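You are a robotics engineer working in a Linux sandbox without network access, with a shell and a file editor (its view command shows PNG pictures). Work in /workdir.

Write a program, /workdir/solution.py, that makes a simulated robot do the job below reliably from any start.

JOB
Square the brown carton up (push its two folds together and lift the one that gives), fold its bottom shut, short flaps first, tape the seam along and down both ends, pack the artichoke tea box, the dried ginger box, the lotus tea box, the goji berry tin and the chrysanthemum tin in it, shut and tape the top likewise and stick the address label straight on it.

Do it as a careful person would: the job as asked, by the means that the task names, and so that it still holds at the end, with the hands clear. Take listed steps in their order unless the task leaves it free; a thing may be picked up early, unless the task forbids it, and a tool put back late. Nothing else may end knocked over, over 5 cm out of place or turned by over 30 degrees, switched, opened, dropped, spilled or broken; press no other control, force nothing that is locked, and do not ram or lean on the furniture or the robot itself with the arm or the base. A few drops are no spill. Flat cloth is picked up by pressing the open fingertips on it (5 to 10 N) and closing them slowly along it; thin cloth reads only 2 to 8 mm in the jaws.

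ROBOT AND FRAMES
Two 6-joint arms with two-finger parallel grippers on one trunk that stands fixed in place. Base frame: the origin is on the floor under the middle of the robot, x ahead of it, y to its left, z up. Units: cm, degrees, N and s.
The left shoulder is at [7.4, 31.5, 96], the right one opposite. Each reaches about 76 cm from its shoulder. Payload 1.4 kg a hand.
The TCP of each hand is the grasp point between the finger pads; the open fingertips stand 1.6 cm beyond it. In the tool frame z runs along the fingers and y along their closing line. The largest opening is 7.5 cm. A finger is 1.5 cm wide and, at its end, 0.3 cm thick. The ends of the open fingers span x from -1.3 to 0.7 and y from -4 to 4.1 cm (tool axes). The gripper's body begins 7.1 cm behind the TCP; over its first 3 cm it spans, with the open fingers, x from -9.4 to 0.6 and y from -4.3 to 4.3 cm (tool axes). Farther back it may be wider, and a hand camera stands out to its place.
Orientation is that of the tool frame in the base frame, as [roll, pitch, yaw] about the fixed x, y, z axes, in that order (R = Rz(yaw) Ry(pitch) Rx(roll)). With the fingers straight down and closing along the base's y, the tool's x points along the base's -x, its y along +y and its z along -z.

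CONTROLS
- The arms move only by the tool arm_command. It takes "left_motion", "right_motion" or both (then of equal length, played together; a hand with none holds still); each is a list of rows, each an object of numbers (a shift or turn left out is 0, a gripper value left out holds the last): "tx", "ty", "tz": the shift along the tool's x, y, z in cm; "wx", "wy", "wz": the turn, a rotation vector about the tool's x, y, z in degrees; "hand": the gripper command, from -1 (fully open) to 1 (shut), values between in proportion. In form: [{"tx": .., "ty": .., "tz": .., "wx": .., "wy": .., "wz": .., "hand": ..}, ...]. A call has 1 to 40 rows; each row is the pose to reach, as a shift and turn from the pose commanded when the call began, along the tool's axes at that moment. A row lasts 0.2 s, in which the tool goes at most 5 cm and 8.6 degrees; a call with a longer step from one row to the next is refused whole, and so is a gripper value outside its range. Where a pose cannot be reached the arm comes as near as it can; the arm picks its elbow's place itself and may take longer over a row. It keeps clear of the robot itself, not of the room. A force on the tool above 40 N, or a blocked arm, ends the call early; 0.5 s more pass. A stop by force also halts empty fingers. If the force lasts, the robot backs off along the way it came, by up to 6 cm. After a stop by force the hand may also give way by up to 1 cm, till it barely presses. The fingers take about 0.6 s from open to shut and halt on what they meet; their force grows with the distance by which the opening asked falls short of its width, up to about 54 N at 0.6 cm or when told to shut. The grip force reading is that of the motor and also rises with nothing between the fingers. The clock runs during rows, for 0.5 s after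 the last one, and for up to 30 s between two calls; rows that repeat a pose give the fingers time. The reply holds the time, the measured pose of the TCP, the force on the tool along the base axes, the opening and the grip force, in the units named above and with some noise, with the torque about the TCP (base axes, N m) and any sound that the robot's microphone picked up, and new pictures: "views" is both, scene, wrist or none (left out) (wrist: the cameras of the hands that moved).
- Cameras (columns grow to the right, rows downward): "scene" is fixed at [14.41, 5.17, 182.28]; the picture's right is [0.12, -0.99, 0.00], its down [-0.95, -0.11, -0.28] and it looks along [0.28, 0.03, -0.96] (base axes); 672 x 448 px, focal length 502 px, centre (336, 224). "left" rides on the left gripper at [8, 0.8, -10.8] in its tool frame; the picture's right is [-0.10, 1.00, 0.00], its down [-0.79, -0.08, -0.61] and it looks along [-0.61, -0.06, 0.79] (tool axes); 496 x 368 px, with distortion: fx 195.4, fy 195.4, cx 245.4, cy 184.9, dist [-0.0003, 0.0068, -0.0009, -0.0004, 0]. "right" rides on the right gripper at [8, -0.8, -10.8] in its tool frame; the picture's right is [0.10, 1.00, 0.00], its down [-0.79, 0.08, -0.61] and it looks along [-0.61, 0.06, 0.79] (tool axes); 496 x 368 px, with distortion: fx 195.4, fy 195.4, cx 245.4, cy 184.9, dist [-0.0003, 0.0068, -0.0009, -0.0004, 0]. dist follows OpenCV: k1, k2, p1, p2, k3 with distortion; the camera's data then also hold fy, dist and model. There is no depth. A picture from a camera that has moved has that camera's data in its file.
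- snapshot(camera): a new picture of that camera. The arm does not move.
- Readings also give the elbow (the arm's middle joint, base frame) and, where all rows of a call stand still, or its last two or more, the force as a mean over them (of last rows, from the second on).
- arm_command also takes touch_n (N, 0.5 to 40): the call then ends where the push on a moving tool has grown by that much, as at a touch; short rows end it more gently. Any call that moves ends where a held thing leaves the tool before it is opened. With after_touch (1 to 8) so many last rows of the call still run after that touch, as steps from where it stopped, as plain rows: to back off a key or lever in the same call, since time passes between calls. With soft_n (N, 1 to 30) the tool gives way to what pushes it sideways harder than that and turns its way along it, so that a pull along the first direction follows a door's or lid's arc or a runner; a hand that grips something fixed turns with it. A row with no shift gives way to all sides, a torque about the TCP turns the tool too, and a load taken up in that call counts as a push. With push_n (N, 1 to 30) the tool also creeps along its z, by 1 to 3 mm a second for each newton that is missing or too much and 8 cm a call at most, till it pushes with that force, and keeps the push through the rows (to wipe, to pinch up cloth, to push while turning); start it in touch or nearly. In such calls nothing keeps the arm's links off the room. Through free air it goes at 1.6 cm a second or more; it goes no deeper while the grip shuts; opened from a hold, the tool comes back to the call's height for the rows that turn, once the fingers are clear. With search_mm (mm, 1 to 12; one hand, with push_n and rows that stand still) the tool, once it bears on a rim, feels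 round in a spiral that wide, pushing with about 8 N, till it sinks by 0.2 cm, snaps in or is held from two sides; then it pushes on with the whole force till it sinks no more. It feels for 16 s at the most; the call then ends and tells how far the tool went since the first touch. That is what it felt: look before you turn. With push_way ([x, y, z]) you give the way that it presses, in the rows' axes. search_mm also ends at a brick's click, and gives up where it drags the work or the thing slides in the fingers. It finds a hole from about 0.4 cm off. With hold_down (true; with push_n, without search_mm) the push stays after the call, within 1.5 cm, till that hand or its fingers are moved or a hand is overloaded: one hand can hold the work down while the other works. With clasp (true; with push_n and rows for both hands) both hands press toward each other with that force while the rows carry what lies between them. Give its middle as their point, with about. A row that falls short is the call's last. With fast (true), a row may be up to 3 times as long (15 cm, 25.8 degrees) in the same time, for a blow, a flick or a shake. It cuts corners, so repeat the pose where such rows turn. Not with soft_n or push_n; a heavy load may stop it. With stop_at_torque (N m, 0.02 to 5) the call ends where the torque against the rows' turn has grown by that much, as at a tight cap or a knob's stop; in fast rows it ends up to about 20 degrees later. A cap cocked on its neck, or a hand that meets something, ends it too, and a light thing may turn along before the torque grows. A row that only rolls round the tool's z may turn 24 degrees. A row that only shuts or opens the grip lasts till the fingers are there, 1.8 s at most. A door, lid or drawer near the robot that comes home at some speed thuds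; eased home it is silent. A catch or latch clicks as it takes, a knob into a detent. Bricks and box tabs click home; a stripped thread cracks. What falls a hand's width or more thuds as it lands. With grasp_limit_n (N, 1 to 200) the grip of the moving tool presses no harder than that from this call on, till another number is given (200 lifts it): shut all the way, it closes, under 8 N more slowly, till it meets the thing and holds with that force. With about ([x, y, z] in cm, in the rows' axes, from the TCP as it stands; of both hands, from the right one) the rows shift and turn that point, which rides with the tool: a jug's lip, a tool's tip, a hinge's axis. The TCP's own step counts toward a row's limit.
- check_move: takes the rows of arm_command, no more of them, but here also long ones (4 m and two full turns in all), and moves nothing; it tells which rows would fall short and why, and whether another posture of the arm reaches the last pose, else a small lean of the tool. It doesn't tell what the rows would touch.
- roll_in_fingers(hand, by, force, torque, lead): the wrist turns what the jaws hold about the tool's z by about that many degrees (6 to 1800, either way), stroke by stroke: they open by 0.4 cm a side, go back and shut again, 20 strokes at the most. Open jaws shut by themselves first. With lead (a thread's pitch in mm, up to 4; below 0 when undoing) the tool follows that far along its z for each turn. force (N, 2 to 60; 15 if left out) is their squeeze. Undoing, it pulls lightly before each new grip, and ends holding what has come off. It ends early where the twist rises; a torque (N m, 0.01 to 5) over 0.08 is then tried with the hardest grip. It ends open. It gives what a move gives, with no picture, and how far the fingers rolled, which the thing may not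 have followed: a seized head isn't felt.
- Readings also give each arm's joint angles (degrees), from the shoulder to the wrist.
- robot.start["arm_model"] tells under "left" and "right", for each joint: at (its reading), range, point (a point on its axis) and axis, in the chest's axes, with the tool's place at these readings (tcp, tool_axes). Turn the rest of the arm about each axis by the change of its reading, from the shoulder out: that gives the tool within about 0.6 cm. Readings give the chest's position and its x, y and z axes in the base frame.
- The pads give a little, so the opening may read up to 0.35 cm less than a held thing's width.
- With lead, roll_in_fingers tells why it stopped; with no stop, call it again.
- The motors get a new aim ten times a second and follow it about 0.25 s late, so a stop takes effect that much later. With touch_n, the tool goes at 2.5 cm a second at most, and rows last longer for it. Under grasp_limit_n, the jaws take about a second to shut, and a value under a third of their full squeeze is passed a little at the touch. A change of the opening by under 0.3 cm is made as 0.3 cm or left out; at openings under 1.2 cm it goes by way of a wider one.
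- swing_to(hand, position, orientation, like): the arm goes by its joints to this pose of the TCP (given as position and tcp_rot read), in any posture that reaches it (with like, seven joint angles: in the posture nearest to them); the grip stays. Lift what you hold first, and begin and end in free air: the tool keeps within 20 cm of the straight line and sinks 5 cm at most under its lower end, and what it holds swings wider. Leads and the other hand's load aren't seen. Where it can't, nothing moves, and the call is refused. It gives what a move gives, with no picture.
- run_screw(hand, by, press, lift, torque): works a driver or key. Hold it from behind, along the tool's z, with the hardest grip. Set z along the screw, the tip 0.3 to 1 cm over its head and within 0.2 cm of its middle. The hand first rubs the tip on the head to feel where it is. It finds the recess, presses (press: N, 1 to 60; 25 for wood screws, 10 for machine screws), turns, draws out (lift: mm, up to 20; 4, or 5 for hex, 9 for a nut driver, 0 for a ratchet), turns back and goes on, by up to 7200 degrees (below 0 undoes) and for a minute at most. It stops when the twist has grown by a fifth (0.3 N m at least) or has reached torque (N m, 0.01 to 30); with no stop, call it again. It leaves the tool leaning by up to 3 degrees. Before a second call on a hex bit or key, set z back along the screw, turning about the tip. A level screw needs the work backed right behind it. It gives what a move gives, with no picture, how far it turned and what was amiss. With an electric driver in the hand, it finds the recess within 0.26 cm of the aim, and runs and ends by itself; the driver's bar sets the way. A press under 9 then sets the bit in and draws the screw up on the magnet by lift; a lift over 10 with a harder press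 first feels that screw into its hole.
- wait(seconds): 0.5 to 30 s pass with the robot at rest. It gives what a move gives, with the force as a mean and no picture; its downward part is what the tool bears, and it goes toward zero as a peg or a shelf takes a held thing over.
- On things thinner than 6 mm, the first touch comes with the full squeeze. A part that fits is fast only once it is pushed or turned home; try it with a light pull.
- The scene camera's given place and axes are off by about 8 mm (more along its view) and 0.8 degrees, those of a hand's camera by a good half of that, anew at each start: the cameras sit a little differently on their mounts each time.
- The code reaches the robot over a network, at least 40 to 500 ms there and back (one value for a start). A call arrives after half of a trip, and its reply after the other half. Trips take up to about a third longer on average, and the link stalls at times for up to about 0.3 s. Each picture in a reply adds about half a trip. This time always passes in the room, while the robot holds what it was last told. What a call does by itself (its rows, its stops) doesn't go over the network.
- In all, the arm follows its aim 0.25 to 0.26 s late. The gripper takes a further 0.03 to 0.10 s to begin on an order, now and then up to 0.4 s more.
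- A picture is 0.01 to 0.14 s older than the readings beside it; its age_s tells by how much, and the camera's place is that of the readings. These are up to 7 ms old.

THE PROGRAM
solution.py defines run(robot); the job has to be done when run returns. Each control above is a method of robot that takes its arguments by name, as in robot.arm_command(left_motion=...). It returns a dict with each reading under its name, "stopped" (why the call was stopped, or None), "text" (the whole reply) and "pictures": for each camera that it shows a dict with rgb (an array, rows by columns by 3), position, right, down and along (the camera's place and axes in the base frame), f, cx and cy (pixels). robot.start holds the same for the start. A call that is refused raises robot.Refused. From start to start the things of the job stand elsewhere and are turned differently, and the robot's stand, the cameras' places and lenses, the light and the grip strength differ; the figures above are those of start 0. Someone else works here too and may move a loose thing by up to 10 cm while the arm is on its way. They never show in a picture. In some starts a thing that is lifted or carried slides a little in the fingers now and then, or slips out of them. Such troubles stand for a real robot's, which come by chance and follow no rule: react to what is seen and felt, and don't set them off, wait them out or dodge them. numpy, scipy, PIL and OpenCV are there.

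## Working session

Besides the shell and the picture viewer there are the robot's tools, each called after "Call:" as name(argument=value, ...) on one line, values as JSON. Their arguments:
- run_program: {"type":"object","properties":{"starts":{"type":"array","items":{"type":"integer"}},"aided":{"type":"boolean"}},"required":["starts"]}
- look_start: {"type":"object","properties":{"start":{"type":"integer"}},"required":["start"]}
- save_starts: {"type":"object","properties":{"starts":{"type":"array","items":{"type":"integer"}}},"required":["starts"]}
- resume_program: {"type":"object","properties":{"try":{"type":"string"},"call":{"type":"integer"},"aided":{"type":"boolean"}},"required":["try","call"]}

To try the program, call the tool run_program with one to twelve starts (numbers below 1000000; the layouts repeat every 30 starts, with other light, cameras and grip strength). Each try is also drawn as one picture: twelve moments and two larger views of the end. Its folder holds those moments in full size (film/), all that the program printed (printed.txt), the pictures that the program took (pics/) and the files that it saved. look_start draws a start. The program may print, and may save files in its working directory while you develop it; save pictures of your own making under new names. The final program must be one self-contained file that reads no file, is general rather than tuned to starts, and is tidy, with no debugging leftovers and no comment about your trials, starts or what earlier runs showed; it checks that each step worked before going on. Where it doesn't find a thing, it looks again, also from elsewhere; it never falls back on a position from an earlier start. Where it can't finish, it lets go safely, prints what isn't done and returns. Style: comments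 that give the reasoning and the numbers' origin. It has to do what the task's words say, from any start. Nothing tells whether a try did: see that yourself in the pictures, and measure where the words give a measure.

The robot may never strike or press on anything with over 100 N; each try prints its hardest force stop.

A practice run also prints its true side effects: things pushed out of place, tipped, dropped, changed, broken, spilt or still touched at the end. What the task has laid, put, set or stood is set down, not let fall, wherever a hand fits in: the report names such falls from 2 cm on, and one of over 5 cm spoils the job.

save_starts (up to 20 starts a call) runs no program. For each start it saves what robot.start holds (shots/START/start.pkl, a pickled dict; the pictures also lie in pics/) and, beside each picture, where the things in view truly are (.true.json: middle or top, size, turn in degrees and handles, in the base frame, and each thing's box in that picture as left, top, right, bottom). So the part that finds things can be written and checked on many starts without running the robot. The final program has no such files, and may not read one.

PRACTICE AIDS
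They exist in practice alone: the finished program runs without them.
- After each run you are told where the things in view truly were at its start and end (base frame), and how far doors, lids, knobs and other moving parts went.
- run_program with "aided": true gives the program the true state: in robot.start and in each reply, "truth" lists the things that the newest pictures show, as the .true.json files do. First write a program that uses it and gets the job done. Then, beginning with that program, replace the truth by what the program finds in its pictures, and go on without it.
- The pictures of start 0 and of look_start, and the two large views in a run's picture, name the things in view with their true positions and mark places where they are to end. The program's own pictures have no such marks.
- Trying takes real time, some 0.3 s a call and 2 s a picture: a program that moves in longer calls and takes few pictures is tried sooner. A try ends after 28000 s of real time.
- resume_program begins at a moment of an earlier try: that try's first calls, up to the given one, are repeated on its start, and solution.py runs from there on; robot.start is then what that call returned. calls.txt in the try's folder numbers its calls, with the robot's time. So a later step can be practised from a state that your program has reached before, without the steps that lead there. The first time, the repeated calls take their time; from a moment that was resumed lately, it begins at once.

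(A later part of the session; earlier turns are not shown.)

```bash
cd /workdir && sed -n 298,541p src/g_job.py
```

```text
            self.see(others=self.maybe)

        left, right = LEFT_FOLD, RIGHT_FOLD
        self.approach(dict(left=0, right=SPACER), **{s: poses[0] for s, poses in beside(left, right, 6).items()})
        floor = self.carton.floor
        self.maybe = [Carton(floor @ Pose(-WIDE / 2 * cos(shear) * Y), shear=shear) for shear in (FLAT, 15, 30, 50, 70, 90)]
        if start == FLAT:  # the folds are 3 mm thin, so the fingertips take their height from the table
            arms.try_move(**beside(left, right, 2, -0.9), speed=4)
            left, right = (vec(*fold[:2], tip[2]) for fold, tip in zip((left, right), tips_at()))
            show(self, 'landed', f1(left), f1(right))  #D
            if left[2] > LEFT_FOLD[2] + 0.7 or right[2] > RIGHT_FOLD[2] + 0.8 + 0.7 * sin(pitch):
                return back_off()
            arms.try_move(**both(left, right, FLAT, 3, 2), speed=5)
            arms.try_move(**both(left, right, FLAT, 6), speed=5)
            left, right = tips_at()
            show(self, 'touch', f1(left), f1(right))  #D
            for shear, push in ((10, 10), (11, force), (20, 0.7 * force), (35, 8)):
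                arms.try_move(**both(left, right, shear, push, push * sin(shear) / 2.5), speed=6, rest=2 if shear < 20 else 0)
                nearer = norm(left - right) - norm(np.subtract(*tips_at()))
                show(self, 'th%d' % shear, 'span %.2f' % nearer)  #D
                if nearer > 3:  # a finger has slipped over its fold
                    break
            if not 0.9 < nearer < 3:  # the folds come 1.7 cm nearer if it has opened this far
                arms.try_move(**both(left, right, FLAT, 2), speed=8)
                return back_off()
        else:
            arms.try_move(**beside(left, right, 2, 0), speed=4)
            arms.try_move(**both(left, right, start, 3), speed=4)
        rising = [both(left, right, *stage) for stage in ((35, 8, 1.8), (55, 5.6, 3.6), (75, 4.8, 4.2), (90, 4.5, 4.6)) if stage[0] >= min(start, 90)]
        arms.try_move(**{s: [poses[s] for poses in rising] for s in SIDES}, speed=8)
        self.overbend(floor, left, right)

    def overbend(self, floor, left, right):
        """With a fingertip at each fold of the squared carton; left and right are where they met the flat one."""
        arms = self.arms
        floor, _ = self.best_place(self.ease_to_overbend, floor)
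        arms.try_move(left=floor @ at_left_fold(left, 5.5, 1), right=floor @ at_right_fold(right, 90, 3.5, 4.6), speed=6, spin=10)
        show(self, 'shift')  #D

        def leaning(shear, onward, inward):
            return floor @ at_right_fold(right, shear, onward * sin(shear) + inward * cos(shear), inward * sin(shear) - onward * cos(shear))

        # From here the right hand's own weight on the wall keeps the carton from sliding.
        arms.try_move(left=floor @ at_left_fold(left, 2, 1), right=leaning(100, 2.5, 7), speed=6)
        arms.move(left=[floor @ at_left_fold(left + [0, 1, 1]), floor @ at_left_fold(left + [0, 4, 9])], speed=12)
        self.world.carton = Carton(floor @ Pose(-WIDE / 2 * cos(100) * Y), shear=100)
        arms.travel(left=REST['left'])
        arms.try_move(right=[leaning(shear, 2.5, inward) for shear, inward in ((112, 5), (125, 4), (135, 3.5))], speed=8)
        show(self, 'over')  #D
        arms.wait(8)  # the creases give a little more with time
        arms.move(right=[floor @ at_right_fold(right, shear, 0, down) for shear, down in ((125, 3), (112, 2), (100, 1.5), (90, 1))]
                  + [floor @ at_right_fold(right + [0, -4, 4], 90)], speed=8)
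        self.world.carton = Carton(floor, shear=90)
        self.see(others=self.maybe)

    # ------------------------------------------------------------ turning the carton

    def ease_to_work(self, places, upright):
        """For all that is done to the standing carton."""
        carton = Carton(Pose(), lying=False, shear=90)
        carton.flaps['lower', 'near'] = 90 * upright
        rim, shut, gun = carton.rim, hand_balls(0), np.vstack([hand_balls(2.2), np.c_[GUN_GRIP.inv() @ GUN_BALLS[:, :3], GUN_BALLS[:, 3]]])
        edge = rim.inv() @ Pose(-(WIDE / 2 + CARD) * X)
        stood = [edge @ lifting(90, 87, along, reach=rim.p[2]) + 1.5 * X for along in (4.5, 9.5)]
        hands = [('left', shut, [folding_short('left', 0, off=2), holding_short(9.5), holding_near(), rolling('left', 40), rolling('right', 0, 4)]),
                 ('right', shut, [folding_short('right', 0, off=2), rolling('near', 0, 4), rolling('near', 60), rolling('far', 0, 4), rolling('far', 60),
                                  pressing('near'), pressing('far'), bracing(3)] + stood),
                 ('left', gun, [gun_over(y, z, lean) @ GUN_GRIP for y, z, lean, _, _ in (*TAPE_RIGHT[:2], TAPE_TOP[-1], TAPE_LEFT[-1])])]
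        if upright:
            hands.append(('left', shut, [packing(slot, up) for slot in SLOTS['box'] + SLOTS['tin'] for up in (0, 5, OVER_FLAPS)]))
        else:
            hands += [(s, shut, [rim.inv() @ laying_down(Pose(), Pose())[0] @ clasping(s, off=2)]) for s in SIDES]
        with_gun = self.ease_at(places, [(s, b, [rim @ p for p in poses]) for s, b, poses in hands[2:3]], carton.points(), without=['tape gun'])
        corners = [(-8.5, -4, 0), (0, -12, 0), (8.5, -12, 0)]  # the nearest corner may stand over the table's edge
        others = self.ease_at(places, [(s, b, [rim @ p for p in poses]) for s, b, poses in hands[:2] + hands[3:]], carton.points(), corners)
        bodies = [self.arms.chain[s].body(self.arms.chain[s].solve([place @ rim @ pose for place in places]), balls)
                  for s, balls, pose in (('left', gun, hands[2][2][0]), ('right', shut, bracing()))]
        return np.min([with_gun, others, gap_between(*bodies) - 1.5], axis=0)  # the gun's roll comes near the right elbow

    def stand_bottom_up(self):
        self.stand_up(False)

    def stand_upright(self):
        self.stand_up(True)

    def stand_up(self, upright):
        """Lift the lying carton by its upper flap till it hangs, and set it down on its far end."""
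        if not self.carton.lying:
            return
        if abs(self.carton.shear - 90) > 12:
            self.square()
        arms = self.arms
        place, _ = self.best_place(lambda places: self.ease_to_work(places, upright), spot(42, 1, -45), (2, 2, 3))
        beyond = HIGH / 2 + (CARD / 2 if upright else FLAP)
        reach = beyond + HIGH / 2
        self.approach(dict(right=5), left=REST['left'], right=self.carton.place @ Pose(beyond * X) @ lifting(0, 0, 10.5, 30, reach) + 2 * Z)
        self.maybe = [self.carton.copy(), self.carton.copy(place=place @ Pose(-(WIDE / 2 + beyond) * X)), self.carton.copy(place=place, lying=False)]
        start, end = self.carton.place @ Pose(beyond * X), place @ Pose(-(WIDE / 2 + CARD - 1.2) * X)
        arms.move(right=start @ lifting(0, 0, 4.3, 30, reach), speed=8)
        arms.move(right=start @ lifting(0, 15, 4.3, 30, reach), opening=dict(right=2), speed=8)
        arms.move(right=start @ lifting(0, 30, reach=reach), opening=dict(right=0), rest=3)
        show(self, 'pinch')  #D
        if not 0.1 < arms.width('right') < 0.8:
            raise Trouble('the flap is not between the fingers')
        over = math.degrees(math.atan2(reach, WIDE + 1.5 * CARD))  # at this tilt the hand is right over the edge
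        arms.try_move(right=[start.toward(end @ Pose(-2 * X), share) @ lifting(over * share, 30 + 57 * share, reach=reach) for share in (0.33, 0.66, 1)]
                  + [end @ lifting(over + 9, 87, reach=reach) + 3 * Z], speed=10, rest=3)
        show(self, 'hang')  #D
        arms.try_move(right=[(end @ lifting(tilt, 87, reach=reach)).pushing(-1.5 * Z) for tilt in np.linspace(over + 15, 90, 4)], speed=8)
        show(self, 'down')  #D
        arms.try_move(right=end @ lifting(90, 87, reach=reach), opening=dict(right=2.5), rest=3)
        arms.move(right=end @ lifting(90, 87, 9.5, reach=reach), speed=10)
        self.carton.place, self.carton.lying = place, False
        self.see(others=self.maybe)
        if self.carton.lying:
            raise Trouble('the carton has not stood up')

    def ease_to_lay(self, start, ends):
        edge, reach = Pose((HIGH + CARD) / 2 * X), HIGH + CARD / 2
        ways = [laying_down(start, end) for end in ends]
        hands = [(s, hand_balls(0), [[point @ clasping(s) for point in way] + [way[-1] @ clasping(s, off=2)] for way in ways]) for s in SIDES]
        lying = self.carton.copy(place=Pose())
        lying.turn_over()
        lift = [('right', hand_balls(5), [edge @ lifting(0, 0, along, 30, reach) for along in (4.3, 10.5)])]
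        feet = [(-HIGH / 2 - FLAP, y, 0) for y in (-8, 8)]
        return np.minimum(self.ease(hands), self.ease_at(ends, lift, lying.points(), feet))

    def lay_down(self):
        """Clasp the ends, lift, tip it away and let it down. The hands cannot turn all the way
        with it, so for the last third it stands on its edge and turns between them."""
        if self.carton.lying:
            return
        arms, start = self.arms, self.carton.place
        end, _ = self.best_place(lambda ends: self.ease_to_lay(start, ends), spot(start.p[0] + 6, start.p[1] - 5, -18))
        self.approach(SHUT, **{s: laying_down(start, end)[0] @ clasping(s, off=2.5) for s in SIDES})
        way, lying = laying_down(self.carton.place, end), self.carton.copy(place=end)
        lying.turn_over()
        self.maybe = [self.carton.copy(), self.carton.copy(place=end @ Pose(-15 * X)), lying.copy()]
        arms.try_move(**{s: [way[0] @ clasping(s, off=0.5), way[0] @ clasping(s, 2), way[0] @ clasping(s, 10.5)] for s in SIDES}, speed=4, rest=2)
        show(self, 'clasp')  #D
        for k in range(1, len(way)):  #D
            arms.try_move(**{s: way[k] @ clasping(s, 10.5) for s in SIDES}, speed=7, spin=25); film(self); show(self, 'lay%d' % k)  #D
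        if 0:  #D
            arms.try_move(**{s: [point @ clasping(s, 10.5) for point in way[1:]] for s in SIDES}, speed=7, spin=25)
        arms.move(**{s: [way[-1] @ clasping(s), way[-1] @ clasping(s, off=2.5)] for s in SIDES}, speed=5)
        self.world.carton = lying
        arms.move(**{s: [way[-1] @ clasping(s, off=3) + up * Z for up in (0, 5)] for s in SIDES}, speed=10)
        self.see(others=self.maybe)
        if not self.carton.lying:
            raise Trouble('the carton has not tipped over')

    # ------------------------------------------------------------ folding

    def flap(self, wall):
        return self.carton.flaps['upper', wall]

    def fold_shut(self):
        """Ends with the right hand holding both long flaps down."""
        self.taped = False
        if min(self.flap('left'), self.flap('right')) < 50 and max(self.flap('near'), self.flap('far')) < 18:
            self.fold_short_flaps()
        self.fold_long_flaps()

    def pinch(self, side, wall):
        """From over a flap's edge."""
        self.arms.move(**{side: [self.carton.rim @ rolling(wall, self.flap(wall), back) for back in (4, 0)]}, speed=7)
        if not 0.1 < self.arms.grip(side, 0) < 0.8:
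            raise Trouble('the %s flap is not between the fingers' % wall)
        show(self, 'pinched')  #D

    def roll(self, side, wall, angle, force=0):
        """Turn a pinched flap in. At the end the hand takes up so much of its spring."""
        poses = [rolling(wall, a, force=-3 * Z) for a in np.linspace(self.flap(wall), angle, 5)[1:]]
        if force:
            poses[-1] = rolling(wall, angle, force=-force * flap_normal(wall, angle))
        self.arms.try_move(**{side: [self.carton.rim @ pose for pose in poses]}, speed=6, spin=24)
        self.carton.set_flaps(angle, wall)
        show(self, 'rolled ' + wall)  #D

    def lag(self, side, normal):
        """How far a fingertip has stayed behind, along a direction in the carton's axes."""
        return (self.arms.tip(side) - self.arms.goal[side] @ TIP) @ self.carton.rim.R @ normal

    def fold_short_flaps(self):
        """Crease each in the fingers: pushed, a new crease shoves the light carton away. Then push both
        at once, so that the pushes cancel, and well past flat: they spring back by two fifths."""
        arms = self.arms
        for wall in ('right', 'left'):
            if self.flap(wall) < 11:
                self.approach(dict(left=4, right=0), left=self.carton.rim @ rolling(wall, self.flap(wall), 5), right=REST['right'])
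                self.pinch('left', wall)
                self.roll('left', wall, 40)
                arms.move(left=[self.carton.rim @ rolling(wall, angle) for angle in (31, 22)], speed=8, spin=30)
                arms.grip('left', 2.5)
                arms.move(left=self.carton.rim @ rolling(wall, 22, 4.5), speed=10)
                self.carton.set_flaps(18, wall)
        before = min(self.flap('left'), self.flap('right'))
        self.approach(SHUT, **{s: self.carton.rim @ folding_short(s, before, off=3.5) for s in SIDES})
        rim, force = self.carton.rim, dict.fromkeys(SIDES, 4.0)
        arms.move(**{s: [rim @ folding_short(s, before, off=off) for off in (1.2, -0.2)] for s in SIDES}, speed=5)
        for angle in (max(45, before + 15), 85, 126):
            for _ in range(3):
                arms.try_move(**{s: [rim @ folding_short(s, a, force[s]) for a in ((before + angle) / 2, angle)] for s in SIDES}, speed=7)
                lags, before = {s: self.lag(s, flap_normal(s, angle)) for s in SIDES}, angle
                force = {s: float(np.clip(force[s] + 1.3 * lags[s], 2, 10)) for s in SIDES}  # the arms give 1 cm to 1.3 N
                show(self, 'short%d' % angle, f1(force.values()))  #D
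                if max(lags.values()) < 0.7:
                    break
        arms.move(**{s: [rim @ folding_short(s, 100, force[s] / 2), rim @ folding_short(s, 70), rim @ folding_short(s, 60, off=2),
                         rim @ folding_short(s, 60, off=2) + 6 * Z] for s in SIDES}, speed=10)
        self.carton.set_flaps(66, 'left', 'right')

    def fold_long_flaps(self):
        """A long flap jams on short flaps that stand up, so the left hand holds those down
        until the near flap lies on them, and then the near flap until the far one is down too."""
        arms, force = self.arms, 6.5
        if self.flap('near') < 36:
            self.approach(dict(left=7.5, right=4), SIDES, left=self.carton.rim @ holding_short(10), right=self.carton.rim @ rolling('near', self.flap('near'), 5))
            if min(self.flap('left'), self.flap('right')) < 45:
                raise Trouble('a short flap has not folded')
            rim = self.carton.rim
            arms.try_move(left=[rim @ holding_short(4), rim @ holding_short(0, 2.5)], speed=7)
            self.pinch('right', 'near')
            self.roll('right', 'near', 40)
            film(self)  #D
            arms.move(left=[rim @ holding_short(2), rim @ holding_short(7)], speed=12)
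            self.turn_down('near', force)
        else:
            self.approach(dict(left=0, right=BOTH), left=self.carton.rim @ holding_near(12), right=self.carton.rim @ pressing('near', self.flap('near')) + 5 * Z)
            rim = self.carton.rim
        force = self.press_home('near', force)
        arms.move(left=[rim @ holding_near(5), rim @ holding_near(1.5)], opening=dict(left=0), speed=12)
        arms.try_move(left=[rim @ holding_near(), rim @ holding_near(0, force + 1)], speed=5)
        far = self.flap('far')
        arms.move(right=[rim @ pressing('near'), rim @ pressing('near') + 9 * Z,
                         rim @ (rolling('far', far, 5) if far < 36 else pressing('far', far) + 4 * Z)], opening=dict(right=4 if far < 36 else BOTH), speed=12)
        self.carton.set_flaps(90, 'left', 'right', 'near')
        self.see(scan=['near'])
        if self.flap('near') < 72:
            raise Trouble('the near flap has come up again')
        if far < 36:
            self.pinch('right', 'far')
            self.turn_down('far', force)
        self.press_home('far', force)
```

```bash
cd /workdir && cat src/f_poses.py src/d_things.py
```

```text
# ---------------------------------------------------------------- how the hands stand for each piece of work
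# Each pose is given in the axes of what is worked on. The leans are those that keep the joints
# off their ends and the hand's body and camera off the flaps.

def tips(point, R, force=(0, 0, 0), at=None):
    return tip_at(vec(*point), R).pushing(force, at)


def dragging(floor, side, up=0):
    """A fingertip on the flat carton, near each end of its upper layer. Far out the hand has to
    point ahead; near the robot its camera would then meet the base plate."""
    pitch = np.interp(floor.p[0], [35, 45], [0, 15])
    if side == 'left':
        return floor @ tips((2.5, 7, 0.85 + up), tool(0, pitch, -15))
    return floor @ tips((2.5, -19, 1.2 + up), tool(20, pitch, 15))


LEFT_FOLD, RIGHT_FOLD = vec(0, 11.26, 0.15), vec(0, -26.8, 0.4)  # fingertips against the flat carton's folds
SPACER = 1.45  # with this opening and the outer finger on the table, the inner one meets the right fold halfway up


def at_left_fold(point, push=0, down=0):
    return tips(point, tool(0, 8, -21), (0, -push, -down))


def at_right_fold(point, shear=FLAT, push=0, down=0, pitch=12):
    """The right fold swings about the far end of its wall."""
    return tips(point + WIDE * vec(0, cos(FLAT) - cos(shear), sin(shear) - sin(FLAT)), tool(0, pitch, 24), (0, push, -down))


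def lifting(tilt, flap, along=4.5, hand=None, reach=0):
    """The right hand on the flap of the lying carton's upper wall, seen from the edge that the
    carton stands up about. The flap points at the robot (0) or up (90)."""
    hand = flap if hand is None else hand
    point = turn(tilt * Y) @ vec(-reach, 0, WIDE + 1.5 * CARD) + along * vec(-cos(flap), 0, sin(flap))
    return tips(point, frame(vec(cos(hand), 0, -sin(hand)) * cos(30) + Y * sin(30), -vec(sin(hand), 0, cos(hand))))


def folding_short(side, angle, force=0, off=0):
    """A shut hand pushing a short flap (rim axes). Deeper in, it pushes nearer the hinge."""
    lean = 21 - angle / 11
    R = turn(-lean * X) @ tool(0, 33) if side == 'left' else turn(lean * X) @ tool(90, 20)
    along = max(4.6, 5.8 - 0.65 * (angle / 90) ** 2)
    return tips(on_flap(side, angle, along, 0.5 + off), R, -force * flap_normal(side, angle))


def holding_short(up=0, force=0):
    """The open left hand leans so that one fingertip presses the right flap down and the flank
    of the other the left flap. That spans 9.8 cm, and the gap between the flaps is 7.2."""
    R = turn(-25 * X) @ tool(0, 32)
    return Pose(vec(3.2, -5, up - 0.4) - R @ vec(0, -4.05, 1.6), R).pushing(-force * Z)


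BOTH = 3.2  # the opening with which one hand holds both long flaps


def rolling(wall, angle, back=0, force=(0, 0, 0), hand=None, opening=CARD):
    """A hand that pinches a flap and turns with it, so that nothing shoves the carton: the left one for the
    short flaps, the right one from the end for the long flaps (low for the near one, to pass the end of the
    far one). If it turns less than the flap (hand), it is open and only its outer finger bears on the flap."""
    hand = angle if hand is None else hand
    if wall in ('near', 'far'):
        upright, along = tool(90, 66 if wall == 'near' else 55), -(8 + back / 2) * Y
    else:
        upright, along = tool(0, 33), (1 - back / 2) * X
    face = on_flap(wall, angle, 5.7 + back, CARD / 2 + 0.3 * sin(angle - hand))
    return tips(face - opening / 2 * flap_normal(wall, hand) + along, turn(hand * np.cross(OUT[wall], Z)) @ upright, force)


def pressing(wall, angle=90, force=0):
    return rolling(wall, angle, 0, -force * flap_normal(wall, angle), 0, BOTH)


def holding_near(up=0, force=0):
    return tips((-2.2, 3, 0.45 + up), tool(0, 50), -force * Z)


def bracing(up=0, force=0):
    """The shut right hand steadies the carton from the far side of the seam, spun so that its wedge points away from the gun."""
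    return tips((6.3, -3.5, 0.35 + up), tool(132, 63, 0, 50), -force * Z)


GUN_GRIP = Pose([-18.5, 3.1, -1], frame([sin(10), 0, -cos(10)], -Y))  # the left hand in the gun's axes


def gun_over(y, z, lean):
    """The gun with its roller over the seam (rim axes); it lays tape toward +y, and the handle leans that way."""
    along = -Z * cos(lean) - Y * sin(lean)
    return Pose([0, y, z], np.column_stack([along, np.cross(-X, along), -X]))


TOP, END = CARD / 2 + ROLLER_R, LONG / 2 + CARD + ROLLER_R  # the roller's middle on the top and on an end wall
TAIL = 5.3  # tape down each end, as on the instruction board
# The roller's way as (y, z, lean, push along y, push down). It rounds both corners a little wide, since a roller
# caught on a corner shoves the carton. It lays no tape with the handle leaning far back from the wall's normal.
TAPE_RIGHT = [(-END - 1.7, TOP + 3, -8, 0, 0), (-END - 1.7, 0.8 - TAIL, -8, 0, 0), (-END, 0.8 - TAIL, -8, 0, 0), (-END, 0.8 - TAIL, -8, 4, 0),
              (-END, -0.8, -8, 4, 0), (-END, TOP + 1.2, -5, 0, 0), (-LONG / 2 + 0.3, TOP + 1, 0, 0, 0), (-LONG / 2 + 0.6, TOP, 0, 0, 5)]
TAPE_TOP = [(-5, TOP, 10, 1, 5), (2, TOP, 15, 1, 5), (LONG / 2 - 0.7, TOP, 42, 1, 5)]
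LEAN = 76
TAPE_LEFT = [(END + 0.9, TOP, 54, 0, 0), (END + 0.9, -1, LEAN - 8, 0, 0), (END, -1.2, LEAN - 4, -4.5, 0), (END, 0.5 - TAIL, LEAN, -4.5, 1),
             (END + 2.5, 0.5 - TAIL, LEAN, 0, 0)]


def aloft(hand):
    """Held level, the gun bends the wrist by 8 degrees, and at the end of a call the robot may take
    that for a blocked arm. So in free air the hand dips (rim axes), which shortens the gun's lever by a third."""
    return Pose(hand.p - [6, 0, 3], turn(35 * Y) @ hand.R)


CLASPS = dict(left=(1, 38, 25, 45), right=(-1, 40, 60, 120))


def clasping(side, force=0, off=0):
    """A fingertip against an end wall, seen from the point midway between the hands. The rest
    of the hand stays beyond the wall's plane, so that the carton can turn past it."""
    sign, lean, swing, spin = CLASPS[side]
    back = vec(-cos(swing), 0, sin(swing))
    R = frame(-sign * Y * sin(lean) - back * cos(lean), np.cross(back, Y)) @ turn(spin * Z)
    return tips(sign * (LONG / 2 + CARD + 0.3 + off) * Y, R, -sign * force * Y)


# The clasp lies this far from the far wall and over the table: level with the carton's centre of
# gravity and 4.5 cm on this side of it, so that the lifted carton tips away by its own weight.
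CLASP_BACK, CLASP_UP = 12.4, 11.6


def laying_down(start, end):
    """The point between the hands while they lift the standing carton, tip it and let it down on its far wall."""
    first = start @ Pose([WIDE / 2 + CARD - CLASP_BACK, 0, CLASP_UP])
    foot = end @ Pose(-(HIGH / 2 + FLAP) * X)
    arc = [foot @ Pose(turn(tilt * Y) @ vec(-CLASP_BACK, 0, CLASP_UP) + up * Z, turn(hands * Y))
           for tilt, hands, up in ((35, 42, 2.4), (45, 44, 0.6), (55, 44, 0), (67, 44, 0), (79, 44, 0), (90, 44, 0))]
    middle = first.toward(arc[0], 0.4)
    return [first, first + 1.5 * Z, middle + (arc[0].p[2] - 1.5 - middle.p[2]) * Z] + arc


FLOOR = 1.5 * CARD - HIGH  # of the upright carton, below its rim
# Places in the carton as (x, y, pitch), in two rows. The hand is 20 cm long in a 22 cm opening,
# so it reaches the ends pitched, with its camera toward the middle.
SLOTS = {'box': [(3.5, 6, 35), (3.5, -6, 35), (-3.5, 6.4, 35)], 'tin': [(-3.5, -1, 0), (-3.5, -7.2, 37)]}
GRIP_UP = 0.8  # the TCP over the middle of a thing


OVER_FLAPS = HIGH + FLAP + 1


def packing(slot, up=0):
    """The hand comes down in the middle. Below, it leans so that its outer finger runs along the wall."""
    x, y, pitch = slot
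    share = np.interp(up, [5, 11], [1, 0])
    lean = share * 8 * np.sign(x) + np.interp(up, [11, OVER_FLAPS], [0, 14])
    return Pose([share * x, y, FLOOR + BOX[2] / 2 + GRIP_UP + 0.3 + up], turn(-lean * Y) @ tool(90 * np.sign(y), pitch))


# The right hand's ways to pinch the label, in the label's axes, the most level first. It overhangs the feeder's peel plate by 2.4 cm.
PINCHED = 1.5
LABEL_GRIPS = [tip_at(vec(PINCHED - LABEL[0] / 2, 0, 0.2), tool(yaw, pitch, 0, 90)) for pitch in (66, 58, 50) for yaw in (0, 12, -12, 24, -24)]
LABEL_PLACE = Pose([3.1, 0, CARD / 2], turn(90 * Z))  # beside the seam and along it (rim axes), as on the instruction board


def labelling(grip, up):
    """The hand that holds the label's near end so far over its place, while the far end lies there."""
    pitch = math.degrees(math.acos(-grip.R[2, 2]))
    free = LABEL[0] - PINCHED
    back = free - math.sqrt(free ** 2 - min(up, 4) ** 2)
    return LABEL_PLACE @ Pose([PINCHED - LABEL[0] / 2 + back, 0, 0.5 + up], turn((pitch - 64) * Y)) @ Pose((LABEL[0] / 2 - PINCHED) * X) @ grip


def smoothing(along, across, up=0, force=0):
    """The shut left hand on the label."""
    return tips(LABEL_PLACE @ vec(along, across, 0.3 + up), tool(0, 30, -12), -force * Z)


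# ---------------------------------------------------------------- the things (sizes in cm)

TABLE = 74.0
LONG, WIDE, HIGH, FLAP, CARD = 22.0, 15.0, 10.1, 7.6, 0.35  # the carton: inside length and width, walls, flaps, card
FLAT = 2  # degrees between the walls of the flat carton
OUT = dict(near=-X, left=Y, far=X, right=-Y)  # its walls, as it stands before the robot
ENDS = dict(upper=1, lower=-1)


def spot(x, y, yaw):
    return Pose([x, y, TABLE], turn(yaw * Z))


def yaw_of(pose):
    return heading(pose.R[:, 0])


def hinge(wall):
    """Where a flap turns, seen from the middle of the rim. The short flaps lie one card lower."""
    return OUT[wall] * (WIDE + CARD) / 2 if wall in ('near', 'far') else OUT[wall] * (LONG + CARD) / 2 - CARD * Z


def on_flap(wall, angle, along, off=0):
    """A point so far along a flap that is folded in by an angle, and so far off its middle plane."""
    return hinge(wall) + along * (Z * cos(angle) - OUT[wall] * sin(angle)) + off * flap_normal(wall, angle)


def flap_normal(wall, angle):
    return OUT[wall] * cos(angle) + Z * sin(angle)


class Carton:
    """The carton as twelve plates. Its own axes: x across, y along the seam, z to the upper end.
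    While it lies, that end points at the robot and the far wall is on top."""

    def __init__(self, place, lying=True, shear=FLAT):
        self.place, self.lying, self.shear = place, lying, shear
        self.flaps = {(end, wall): 0.0 for end in ENDS for wall in OUT}

    def copy(self, **changes):
        twin = Carton(self.place, self.lying, self.shear)
        twin.flaps = dict(self.flaps)
        vars(twin).update(changes)
        return twin

    @property
    def shut(self):
        """With one end folded shut it cannot shear."""
        return 90 in self.flaps.values()

    @property
    def pose(self):
        if self.lying:
            return self.place @ Pose((CARD + WIDE / 2 * sin(self.shear)) * Z, turn(-90 * Y))
        return self.place + (HIGH / 2 + (CARD / 2 if self.flaps['lower', 'near'] else FLAP)) * Z

    @property
    def rim(self):
        return self.pose @ Pose(HIGH / 2 * Z)

    @property
    def floor(self):
        """Under the middle of the wall that it lies on."""
        return self.place @ Pose(WIDE / 2 * cos(self.shear) * Y)

    def set_flaps(self, angle, *walls):
        self.flaps.update({('upper', wall): angle for wall in walls})

    def turn_over(self):
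        """Name its parts anew once it lies with the other end toward the robot."""
        mirror = dict(near='far', far='near', left='left', right='right')
        self.flaps = {(end, wall): self.flaps['lower' if end == 'upper' else 'upper', mirror[wall]] for end, wall in self.flaps}
        self.lying = True

    def plates(self):
        """Each wall and flap as a block whose x is its outward normal."""
        slant = vec(sin(self.shear), -cos(self.shear), 0)
        plates, pose = {}, self.pose
        for wall, out in OUT.items():
            if wall in ('near', 'far'):
                normal, middle, size, width = out, out[0] * slant * WIDE / 2, (CARD, LONG, HIGH), LONG
            else:
                normal, middle, size, width = out[1] * np.cross(Z, slant), out * LONG / 2, (CARD, WIDE, HIGH - 2 * CARD), WIDE - 2 * CARD
            own = pose @ Pose(middle + normal * CARD / 2, np.column_stack([normal, np.cross(Z, normal), Z]))
            plates[wall] = Block(own, size)
            for end, sign in ENDS.items():
                fold = Pose(sign * size[2] / 2 * Z, turn(-sign * self.flaps[end, wall] * Y))
                plates[end, wall] = Block(own @ fold @ Pose(sign * FLAP / 2 * Z), (CARD, width, FLAP))
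        return plates

    def points(self):
        """Points all over it, as balls of no size."""
        grid = np.array([(0, a, b) for a in np.linspace(-1, 1, 5) for b in (-1, 1)])
        return np.vstack([np.c_[plate.pose @ (grid * plate.half), np.zeros(len(grid))] for plate in self.plates().values()])


# The tape gun's axes: from the middle of its roller, x away from the handle, y toward the roll, z along the roller.
ROLLER_R, GUN_HALF = 1.25, 2.9
GUN_BLOCKS = [((-10.5, 5.9, 0), (10.6, 10.6, 5.8)), ((-2.1, 0.9, 0), (6.8, 4.4, 5.8)), ((-23, 3.1, 0), (13, 2.4, 3))]
GUN_BALLS = np.vstack([beads((0, 0, -1.6), (0, 0, 1.6), ROLLER_R, 2), beads((-3, 1, -1.2), (-3, 1, 1.2), 1.7, 2),
                       beads((-17, 3.1, 0), (-28.5, 3.1, 0), 1.6, 5),
                       [(-10.4 + 2.4 * cos(a), 6 + 2.4 * sin(a), 0, 3) for a in range(0, 360, 60)]])
GUN_WEIGHT, GUN_BALANCE = 4.9, vec(-15.5, 3.8, 0)

BOX, TIN = vec(7.8, 4.6, 4.0), vec(5.3, 5.3, 4.0)
GOODS = {'artichoke tea box': BOX, 'dried ginger box': BOX, 'lotus tea box': BOX, 'goji berry tin': TIN, 'chrysanthemum tin': TIN}
GRIPPED = {'tape gun': 2.2, 'address label': 0, **{name: size[1] for name, size in GOODS.items()}}  # the opening that holds each
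BOARD_TOP = TABLE + 0.8  # the goods stand on a cutting board

# The label's axes: from its middle, x along it into the feeder.
LABEL = vec(11.4, 7.6, 0.04)
LABEL_TOP = TABLE + 7.5
FEEDER, FEEDER_PLACE = vec(10.7, 11.9, 7.3), Pose([2.95, 0, -3.85])

# The table's axes start at its near left corner, and the instruction board's under the middle of its foot.
TABLE_OUTLINE = [(0, 0), (0, -84.4), (32.3, -105.2), (59.8, -105.2), (59.8, 0)]
BOARD, BOARD_LEAN = vec(0.3, 42.2, 30.4), Pose(R=turn(29 * Y)) @ Pose(15.2 * Z)

# What to keep clear of, as (pose, size) in each thing's axes. With the table go the ornament on it and the water cooler beside it.
BLOCKS = {'table': [(Pose([50, -15, 3]), (18, 20, 8)), (Pose([49, -12, 6]), (11, 12, 12)), (Pose([50, 20, 6]), (45, 34, 90))],
          'instruction board': [(BOARD_LEAN, BOARD + 1)],
          'tape gun': [(Pose(middle), size) for middle, size in GUN_BLOCKS],
          'label feeder': [(Pose(-0.4 * X), FEEDER + [1, 0, 0.4])],
          'address label': [(Pose(), LABEL + 0.4 * Z)],
          **{name: [(Pose(), size)] for name, size in GOODS.items()}}
ROBOT = [Block(Pose([4.5, 0, 87]), (24, 84, 5)), Block(Pose([0, 0, 120]), (8, 8, 70))]  # its base plate and camera mast


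class World:
    """Where everything was last seen or put."""

    def __init__(self):
        self.carton = None
        self.places = {}  # of the other things, by name
        self.holder = {}  # the hand that holds a thing; its place is then in that tool's frame

    def room(self, without=()):
        """What stands on and around the table, but for the carton."""
        return ROBOT + [Block(place @ pose, size) for name, place in self.places.items()
                        if name not in without and name not in self.holder for pose, size in BLOCKS[name]]

    def table(self):
        return Block(self.places['table'] @ Pose([30, -52, -2]), (60, 104, 4))

    def obstacles(self):
        if not self.carton:  # nothing is known yet, but nothing on the table is higher than this
            return ROBOT + [Block(Pose([60, 0, TABLE]), (80, 130, 16))]
        return self.room() + [self.table()] + list(self.carton.plates().values())

    def from_edge(self, points):
        """How far points lie inside the table's near edge and its cut right corner."""
        x, y, _ = np.moveaxis(self.places['table'].inv() @ points[..., :3], -1, 0)
        return np.minimum(x, (y + 84) * cos(32) + x * sin(32))
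```

```bash
cd /workdir && cat src/e_fit.py
```

```text
# ---------------------------------------------------------------- finding things, and the arms' own errors

CAMERAS = ('scene', *SIDES)
GOODS_COLOURS = dict(zip(GOODS, ('green', 'orange', 'pink', 'red', 'yellow')))
SHAPES = {
    'table': [Part(prism(TABLE_OUTLINE, -2.9, 0), Pose(), 'wood'), Part(cuboid(16, 18, 6), Pose([51, -14, 3]), None)],  # with the ornament on it
    'instruction board': [Part(cuboid(*BOARD), BOARD_LEAN, 'white')],
    'tape gun': [Part(cylinder(3.8, -0.05, 0.05), Pose([-10.55, 5.85, 2.45]), 'red'), Part(cylinder(5.33, -2.4, 2.4), Pose([-10.55, 5.85, 0]), 'orange'),
                 Part(cuboid(12.9, 2, 2.85), Pose([-23, 3.1, 0]), 'red'), Part(cuboid(6.8, 4.4, 5.4), Pose([-2.1, 0.9, 0]), None)],
    'label feeder': [Part(cuboid(*FEEDER), Pose(), 'dark')],
    'address label': [Part(cuboid(*LABEL), Pose(), 'white')],
    **{name: [Part(cuboid(*BOX) if size is BOX else cylinder(TIN[0] / 2, -2, 2), Pose(), GOODS_COLOURS[name])] for name, size in GOODS.items()}}
# The pointed end of a finger, from its inner face, and the rest of the hand, which hides what lies behind it.
FINGER = [(1.55, 0.6, -0.55, 0.26), (-0.7, 0.6, -2.25, 0.67), (-3.2, 0.6, -4, 1.64)]  # sections: z, x of the front and the rear, thickness
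FINGERS = [(sign, Solid(np.array([corner for z, front, rear, thick in piece for corner in ((front, 0, z), (rear, 0, z), (front, sign * thick, z))])))
           for sign in (1, -1) for piece in zip(FINGER, FINGER[1:])]
PALM = Part(cuboid(10.2, 11.5, 14), Pose([-4.3, 0, -10.1]), None)


TINS = [name for name, size in GOODS.items() if size is TIN]
# Each thing's height over the table, and the turns to try in a search.
LOOSE = {'tape gun': (GUN_HALF, np.arange(-180, 180, 8)), 'address label': (LABEL_TOP - TABLE, np.arange(-84, 85, 12)),
         **{name: (BOARD_TOP - TABLE + 2, np.zeros(1) if name in TINS else np.arange(-90, 90, 15)) for name in GOODS}}
SLIDE = vec(0.5, 0.1, 0.5, 1, 3, 1)  # how a thing may sit in the fingers: their pads fix three of its six freedoms


def moved(pose, by):
    """A pose shifted (cm) and turned about its own origin (degrees)."""
    return Pose(pose.p + by[:3], turn(by[3:6]) @ pose.R)


def on_table(shift, yaw, lift=0):
    """A doubt of a thing that stands on something."""
    return vec(shift, shift, lift, 0, 0, yaw)


def carton_doubt(shift, yaw, shear=0.5, flaps=0):
    return np.r_[on_table(shift, yaw), shear, np.broadcast_to(flaps, 4)]


class Eyes:
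    """Fits the outlines of known shapes to the pictures. One Kalman filter estimates all at once: the things'
    places, how each camera sits on its mount, and what the joints' readings are off by. A hand's camera
    sees its own fingers, so it ties the true fingertips to the things."""

    def __init__(self, robot, arms, world):
        self.robot, self.arms, self.world = robot, arms, world
        self.casts = {}
        self.mount = {s: arms.read[s].inv() @ View(s, robot.start['pictures'][s]).read for s in SIDES}
        self.skew = {name: np.zeros(6) for name in CAMERAS}
        self.slots, self.cov = {}, np.zeros((0, 0))
        self.views, self.seen, self.postures, self.left_out = [], {}, {}, set()
        self.doubt('scene', (0.8, 0.8, 1.6, 0.8, 0.8, 0.8))
        for side in SIDES:
            self.doubt(side, (0.4, 0.4, 0.9, 0.5, 0.5, 0.5))
            self.doubt(side + ' arm', (1.5, 1.5, 1.8, 2.2, 2, 1.8))
        # The fingers start wide open, which tells how far away the camera sits.
        self.fit([View(s, robot.start['pictures'][s]) for s in SIDES], (14, 6, 4))

    # ------------------------------------------------------------ what is estimated

    def doubt(self, name, sigma, anew=False):
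        """Add to the uncertainty of something, or start it anew."""
        if name not in self.slots:
            self.slots[name] = len(self.cov) + np.arange(len(sigma))
            self.cov = np.pad(self.cov, (0, len(sigma)))
        slot = self.slots[name]
        if anew:
            self.cov[slot], self.cov[:, slot] = 0, 0
        self.cov[slot, slot] += np.square(sigma)

    def nudge(self, name, by):
        if name in CAMERAS:
            self.skew[name] = self.skew[name] + by
        elif name.endswith(' arm'):
            self.arms.fault[name[:-4]] = self.arms.fault[name[:-4]] + by
        elif name == 'carton':  # as any thing, and then its shear and its upper flaps
            carton = self.world.carton
            carton.place = moved(carton.place, by)
            floor, carton.shear = carton.floor, carton.shear + by[6]
            carton.place = floor @ Pose(-WIDE / 2 * cos(carton.shear) * Y)
            for wall, angle in zip(OUT, by[7:]):
                carton.flaps['upper', wall] += angle
        elif name in self.world.holder:
            self.world.places[name] = moved(Pose(), by) @ self.world.places[name]
        elif name in self.world.places:
            self.world.places[name] = moved(self.world.places[name], by)

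    def parts(self, name):
        world = self.world
        if name == 'carton':
            plates = world.carton.plates() if world.carton else {}
            return [Part(cuboid(*2 * plate.half), plate.pose, 'card', name) for key, plate in plates.items() if key not in self.left_out]
        if name in SIDES:
            place, half = self.arms.pose(name), self.arms.width(name) / 2
            shapes = [Part(solid, Pose(sign * half * Y), 'finger') for sign, solid in FINGERS] + [PALM]
        else:
            place, shapes = self.place(name), SHAPES[name]
        return [Part(part.solid, place @ part.pose, part.material, name) for part in shapes]

    def camera(self, view):
        nominal = view.read if view.name == 'scene' else self.arms.pose(view.name) @ self.mount[view.name]
        return nominal @ moved(Pose(), self.skew[view.name])

    def everything(self, view):
        """Only a hand's own camera is near enough to make out its fingers."""
        return [part for name in ['carton', *self.world.places] + [view.name] * (view.name in SIDES) for part in self.parts(name)]

    # ------------------------------------------------------------ fitting

    def take(self, *cameras):
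        arms, self.views = self.arms, []
        for name in cameras:
            reply = self.robot.snapshot(camera=name)
            trace(self.arms, 'snapshot', reply); dump(pic=name, n=DEV['n'], tag='', expect=expected(self.world))  #D
            view = View(name, reply['pictures'][name])
            if name in SIDES:  # the arm may have crept since its last reading
                arms.read[name] = view.read @ self.mount[name].inv()
            if name not in self.casts:
                self.casts[name] = view.colour_cast()
            view.cast = self.casts[name]
            self.hide_arms(view)
            self.views.append(view)
        return self.views

    def hide_arms(self, view):
        arms, camera = self.arms, self.camera(view)
        balls = np.vstack([arms.chain[s].body(arms.chain[s].solve([arms.pose(s)]), hand_balls(arms.width(s)))[0] for s in SIDES if s != view.name])
        view.hide(camera, balls, [part for s in SIDES for part in self.parts(s)])

    def rates(self, view):
        """How fast each part moves past the camera with each number of the filter, as a twist about the base's origin."""
        def frames(name):
            owners = {name, name[:-4], *(held for held, side in self.world.holder.items() if name == side + ' arm')}
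            return [self.camera(view)] + [part.pose for owner in present if owner in owners for part in self.parts(owner)], owners

        parts = self.everything(view)
        present, rates = list(dict.fromkeys(part.owner for part in parts)), np.zeros((len(parts), 6, len(self.cov)))
        for name, slot in self.slots.items():
            before, owners = frames(name)
            for k in np.flatnonzero(self.cov[slot, slot]):
                step = 0.01 * np.eye(len(slot))[k]
                self.nudge(name, step)
                after, _ = frames(name)
                self.nudge(name, -step)
                spins = np.array([b.R @ a.R.T for a, b in zip(before, after)])[:, [2, 0, 1], [1, 2, 0]]
                twists = np.c_[[b.p - a.p for a, b in zip(before, after)] - np.cross(spins, [a.p for a in before]), spins] / 0.01
                rates[[part.owner in owners for part in parts], :, slot[k]] = twists[1:]
                rates[:, :, slot[k]] -= twists[0]
        return rates

    def measure(self, view, rates, reach):
        """For each point of the outlines: how it moves with the filter's numbers, the edges near it, and how much it counts."""
        self.hide_arms(view)
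        parts = self.everything(view)
        outline = Outline(view, self.camera(view), parts)
        lever = np.c_[outline.outward, np.cross(outline.points, outline.outward)] * outline.scale[:, None]
        noise = np.hypot(0.7, 0.1 * outline.scale)  # pixels: the picture's, and a millimetre of the shapes'
        worth = 1 / (2 + np.bincount(outline.part)[outline.part] / 12)  # the points of one part err alike
        owners = np.array([part.owner for part in parts])[outline.part]
        return (np.einsum('ni,nij->nj', lever, rates[outline.part]), *outline.match(view, reach), noise, worth, owners, outline.inner)

    def fit(self, views, reaches=(26, 9, 4)):
        """Each point takes the edge that suits best, first loosely and then ever more strictly."""
        rates, total = [self.rates(view) for view in views], np.zeros(len(self.cov))
        for reach in reaches:
            slopes, offsets, strengths, noise, worth, owners, inner = map(
                np.concatenate, zip(*[self.measure(view, rate, reach) for view, rate in zip(views, rates)]))
            spread = np.minimum(((slopes @ self.cov) * slopes).sum(1), (reach / 2.2) ** 2)
            step = np.zeros(len(total))
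            for loose in (1, 1, 0.6, 0.35, 0.2, 0.1, 0.05, 0, 0):
                variance = noise ** 2 + loose * spread
                chances = strengths * np.exp(-(offsets - (slopes @ step)[:, None]) ** 2 / (3 * variance[:, None]))
                shares = chances / (0.12 + chances.sum(1, keepdims=True)) * (worth / variance)[:, None]
                gain = np.linalg.solve(np.eye(len(total)) + self.cov @ (slopes.T * shares.sum(1) @ slopes), self.cov)
                step = gain @ (slopes.T @ ((shares * offsets).sum(1) + shares.sum(1) * (slopes @ total))) - total
            total += step
            for name, slot in self.slots.items():
                self.nudge(name, step[slot])
        self.cov = (gain + gain.T) / 2
        found, counts = np.minimum(chances.max(1) / 0.35, 1), np.where(inner, 0.3, 1)
        self.seen = {name: (found @ (counts * (owners == name)), counts[owners == name].sum()) for name in set(owners)}

    def fit_all(self, views):
        """The scene camera goes first: it errs least, and brings the hands' cameras within reach of the right edges."""
        self.fit([view for view in views if view.name == 'scene'] or views, (26, 8))
        self.fit(views)

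    def quality(self, name):
        """The share of a thing's outline that the last fit found, marked down where little of it is in view."""
        found, points = self.seen.get(name, (0, 0))
        return found / (points + 4)

    def evidence(self, name):
        found, points = self.seen.get(name, (0, 0))
        return found - 0.35 * points

    def search(self, views, name, shifts, changes):
        """Move a thing to where its material lies within its outline and not beyond. Tries each change at each shift."""
        anchor, best = self.parts(name)[0].pose.p, (-np.inf, None)
        for change in changes:
            self.nudge(name, change)
            parts = self.parts(name)
            ways = shifts + (anchor - parts[0].pose.p) * (name != 'carton' and name not in self.world.holder)
            scores, count = np.zeros(len(ways)), 1
            for view in views:
                camera = self.camera(view)
                outline = Outline(view, camera, parts, everywhere=True)
                outer = np.flatnonzero(~outline.inner)
                outer = outer[::len(outer) // 50 + 1]
                for material in set(outline.material[outer]):
                    pick = outer[outline.material[outer] == material]
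                    within, beyond = (view.project(camera, ways[:, None] + outline.points[pick] + gap * outline.outward[pick]) for gap in (-0.8, 0.8))
                    clear = view.inside(within) & view.inside(beyond) & view.free(within) & view.free(beyond)
                    scores += ((sample(view.map(material), within) ** 2 - sample(view.map(material), beyond) ** 2) * clear).sum(1)
                count += len(outer)
            self.nudge(name, -change)
            if scores.max() / count > best[0]:
                best = scores.max() / count, change + np.pad(ways[scores.argmax()], (0, len(change) - 3))
        self.nudge(name, best[1])

    def sweep(self, views, name, angles, within=200):
        """Search the table for a thing, wherever its material shows and no other thing accounts for that."""
        part = self.parts(name)[0]
        others = [other for other in self.everything(views[0]) if other.owner not in (name, 'label feeder', 'carton') and other.material != 'wood']
        points = self.world.places['table'] @ (grid(32, 54) + [30, -52, part.pose.p[2] - TABLE])
        shows = np.zeros(len(points), bool)
        for view in views:
            camera = self.camera(view)
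            pixels = view.project(camera, points)
            like = sample(view.map(part.material), pixels.reshape(65, -1, 2))
            shows |= ((cv2.dilate(like, np.ones((3, 3))).ravel() > 0.7) & view.inside(pixels) & view.free(pixels)
                      & np.isinf(entries(others, camera.p, points).min(1)))
        for block in self.world.room(without=(name, 'label feeder')):
            shows &= block.gap(np.c_[points, np.full(len(points), 2)][:, None]) > 0
        shifts, size = points[shows] - part.pose.p, len(self.slots[name])
        self.search(views, name, np.vstack([0 * X, shifts[np.linalg.norm(shifts, axis=1) < within]]), turns(angles, size))
        self.search(views, name, grid(1.5, 1.5, 0.5), turns((-6, -3, 0, 3, 6), size))

    def save(self):
        return copy.deepcopy((self.world.carton, self.world.places, self.skew, self.arms.fault, self.slots, self.cov, self.seen))

    def restore(self, state):
        self.world.carton, self.world.places, self.skew, self.arms.fault, self.slots, self.cov, self.seen = copy.deepcopy(state)

    # ------------------------------------------------------------ looking

    def survey(self):
        """Find everything: the big things from above, which sets the hands' cameras right, and then the small
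        ones in all pictures, since the arms hide some from above. Gives the names of those not found."""
        world, views = self.world, self.take(*CAMERAS)
        world.carton, world.places = None, {'table': spot(28, 50, 0)}
        self.doubt('table', on_table(2, 1.5), anew=True)
        self.search(views[:1], 'table', grid(16, 16), turns((0,)))
        middle = world.places['table'] @ Pose([25, -52, 0])
        world.places['instruction board'] = middle @ Pose(13 * X)
        self.doubt('instruction board', on_table(1.5, 4), anew=True)
        self.search(views[:1], 'instruction board', grid(12, 12), turns(range(-16, 17, 4)))
        world.carton = Carton(middle @ Pose(-9 * X))
        self.doubt('carton', carton_doubt(1.5, 5), anew=True)
        self.sweep(views[:1], 'carton', range(-48, 49, 6))
        self.fit(views[:1])
        self.fit(views[1:])
        for name, (height, _) in LOOSE.items():
            world.places[name] = middle + height * Z
            self.find(views, name)
        self.fit(views, (12, 6, 4))
        return [name for name in ('table', 'carton', *LOOSE) if not self.sure(name)]

    def find(self, views, name, within=200):
        self.doubt(name, on_table(1.2, 8 * (name not in TINS), 0.3 * (name in GOODS)), anew=True)
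        self.sweep(views, name, LOOSE[name][1] - (wrap(yaw_of(self.world.places[name]), 180) if name == 'address label' else 0), within)
        if name == 'address label' and abs(self.world.places[name].p[2] - LABEL_TOP) < 1:
            self.world.places['label feeder'] = self.world.places[name] @ FEEDER_PLACE
            self.doubt('label feeder', on_table(1.2, 5), anew=True)

    def sure(self, name):
        """Well matched, and by edges that fix its turn (the gun's round roll alone does not)."""
        yaw = self.slots[name][5]
        return self.quality(name) > (0.5 if name == 'carton' else 0.42) and self.cov[yaw, yaw] < (5 if name in GOODS else 2) ** 2

    def place(self, name):
        place, holder = self.world.places[name], self.world.holder.get(name)
        return self.arms.pose(holder) @ place if holder else place

    def look(self, name, cameras, searches, enough, refine=None):
        """Fit everything from where it is believed to be. Unless the thing then matches well enough,
        start again after each search, and keep the best."""
        views = self.take(*cameras)
        for side in SIDES:  # the joints' errors change with the posture, by up to 0.6 degrees
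            posture = np.array(self.arms.reply[side + '_joint angles'])
            self.doubt(side + ' arm', np.full(6, min(0.6, 0.1 + norm(posture - self.postures.get(side, posture)) / 150)))
            self.postures[side] = posture
        before, results = self.save(), []
        for search in (None, *searches):
            if search:
                self.restore(before)
                search(views)
            self.fit_all(views)
            if refine:
                refine(views)
            results.append((self.evidence(name), len(results), self.save()))
            if self.quality(name) > enough:
                break
        self.restore(max(results)[2])
        DEV['second'] = '%d/%d' % (max(results)[1], len(results))  #D
        return self.sure(name)

    def look_at(self, name, *cameras, within=15):
        """Someone may have moved it by 10 cm."""
        self.doubt(name, on_table(0.5, 4 * (name not in TINS)))
        return self.look(name, cameras, [lambda views: self.find(views, name, within)], 0.8)

    def look_at_held(self, name, *cameras):
        slides = np.array([(x, 0, z, 0, angle, 0) for x in range(-3, 4) for z in (-1, 0, 1) for angle in range(-24, 25, 8)], float)
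        self.doubt(name, SLIDE, anew=True)
        return self.look(name, cameras, [lambda views: self.search(views, name, np.zeros((1, 3)), slides)], 0.6)

    def look_at_carton(self, *cameras, others=(), scan=()):
        """others: the other states that it may be in. scan: the flaps that may stand at any angle."""
        def search(guess, views):
            self.world.carton = guess.copy()
            self.search(views, 'carton', grid(11, 11), turns(range(-30, 31, 5), 11))

        def walls_first(views):
            self.left_out = {('upper', wall) for wall in scan}
            self.fit_all(views)
            self.scan_flaps(scan, views)

        carton = self.world.carton
        self.doubt('carton', carton_doubt(1, 4, 0.5 if carton.shut else 3, [4 * (carton.flaps['upper', wall] != 90) for wall in OUT]), anew=True)
        searches = [walls_first] * bool(scan) + [functools.partial(search, guess) for guess in (carton.copy(), *others)]
        return self.look('carton', cameras or CAMERAS, searches, 0.6, scan and functools.partial(self.scan_flaps, scan))

    def scan_flaps(self, walls, views):
        def score(wall, angle):
            flaps['upper', wall], total = angle, 0
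            for view in views:
                outline = Outline(view, self.camera(view), self.parts('carton'))
                offsets, strengths = outline.match(view, 6)
                total += (np.minimum((strengths * np.exp(-(offsets / 3.5) ** 2)).max(1) / 0.35, 1) - 0.45) @ np.where(outline.inner, 0.3, 1)
            return total

        flaps, changed = self.world.carton.flaps, np.zeros(4)
        for wall in walls:
            was = flaps['upper', wall]
            self.left_out.discard(('upper', wall))
            flaps['upper', wall] = max((was, *range(-16, 90, 8)), key=lambda angle: score(wall, angle) + 4 * (angle == was))
            changed[list(OUT).index(wall)] = flaps['upper', wall] != was
        if changed.any():
            self.doubt('carton', carton_doubt(0.3, 1, 0, 5 * changed))
            self.fit(views, (8, 4))

    def shows(self, material, points, normal):
        """How much points on a surface look like a material in the last pictures; NaN where none shows them well."""
        like = np.full(len(points), np.nan)
        for view in self.views:
            camera = self.camera(view)
            pixels, rays = view.project(camera, points), camera.p - points
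            shown = (view.inside(pixels) & view.free(pixels) & (rays @ normal > 0.25 * np.linalg.norm(rays, axis=1))
                     & (entries(self.everything(view), camera.p, points + 0.3 * normal).min(1) > 1))
            like = np.fmax(like, np.where(shown, sample(view.map(material), pixels[None])[0], np.nan))
        return like


def grid(span_x, span_y, step=1.0):
    return np.array([(x, y, 0) for x in np.arange(-span_x, span_x + 0.01, step) for y in np.arange(-span_y, span_y + 0.01, step)])


def turns(angles, size=6):
    return np.outer(angles, np.eye(size)[5])
```

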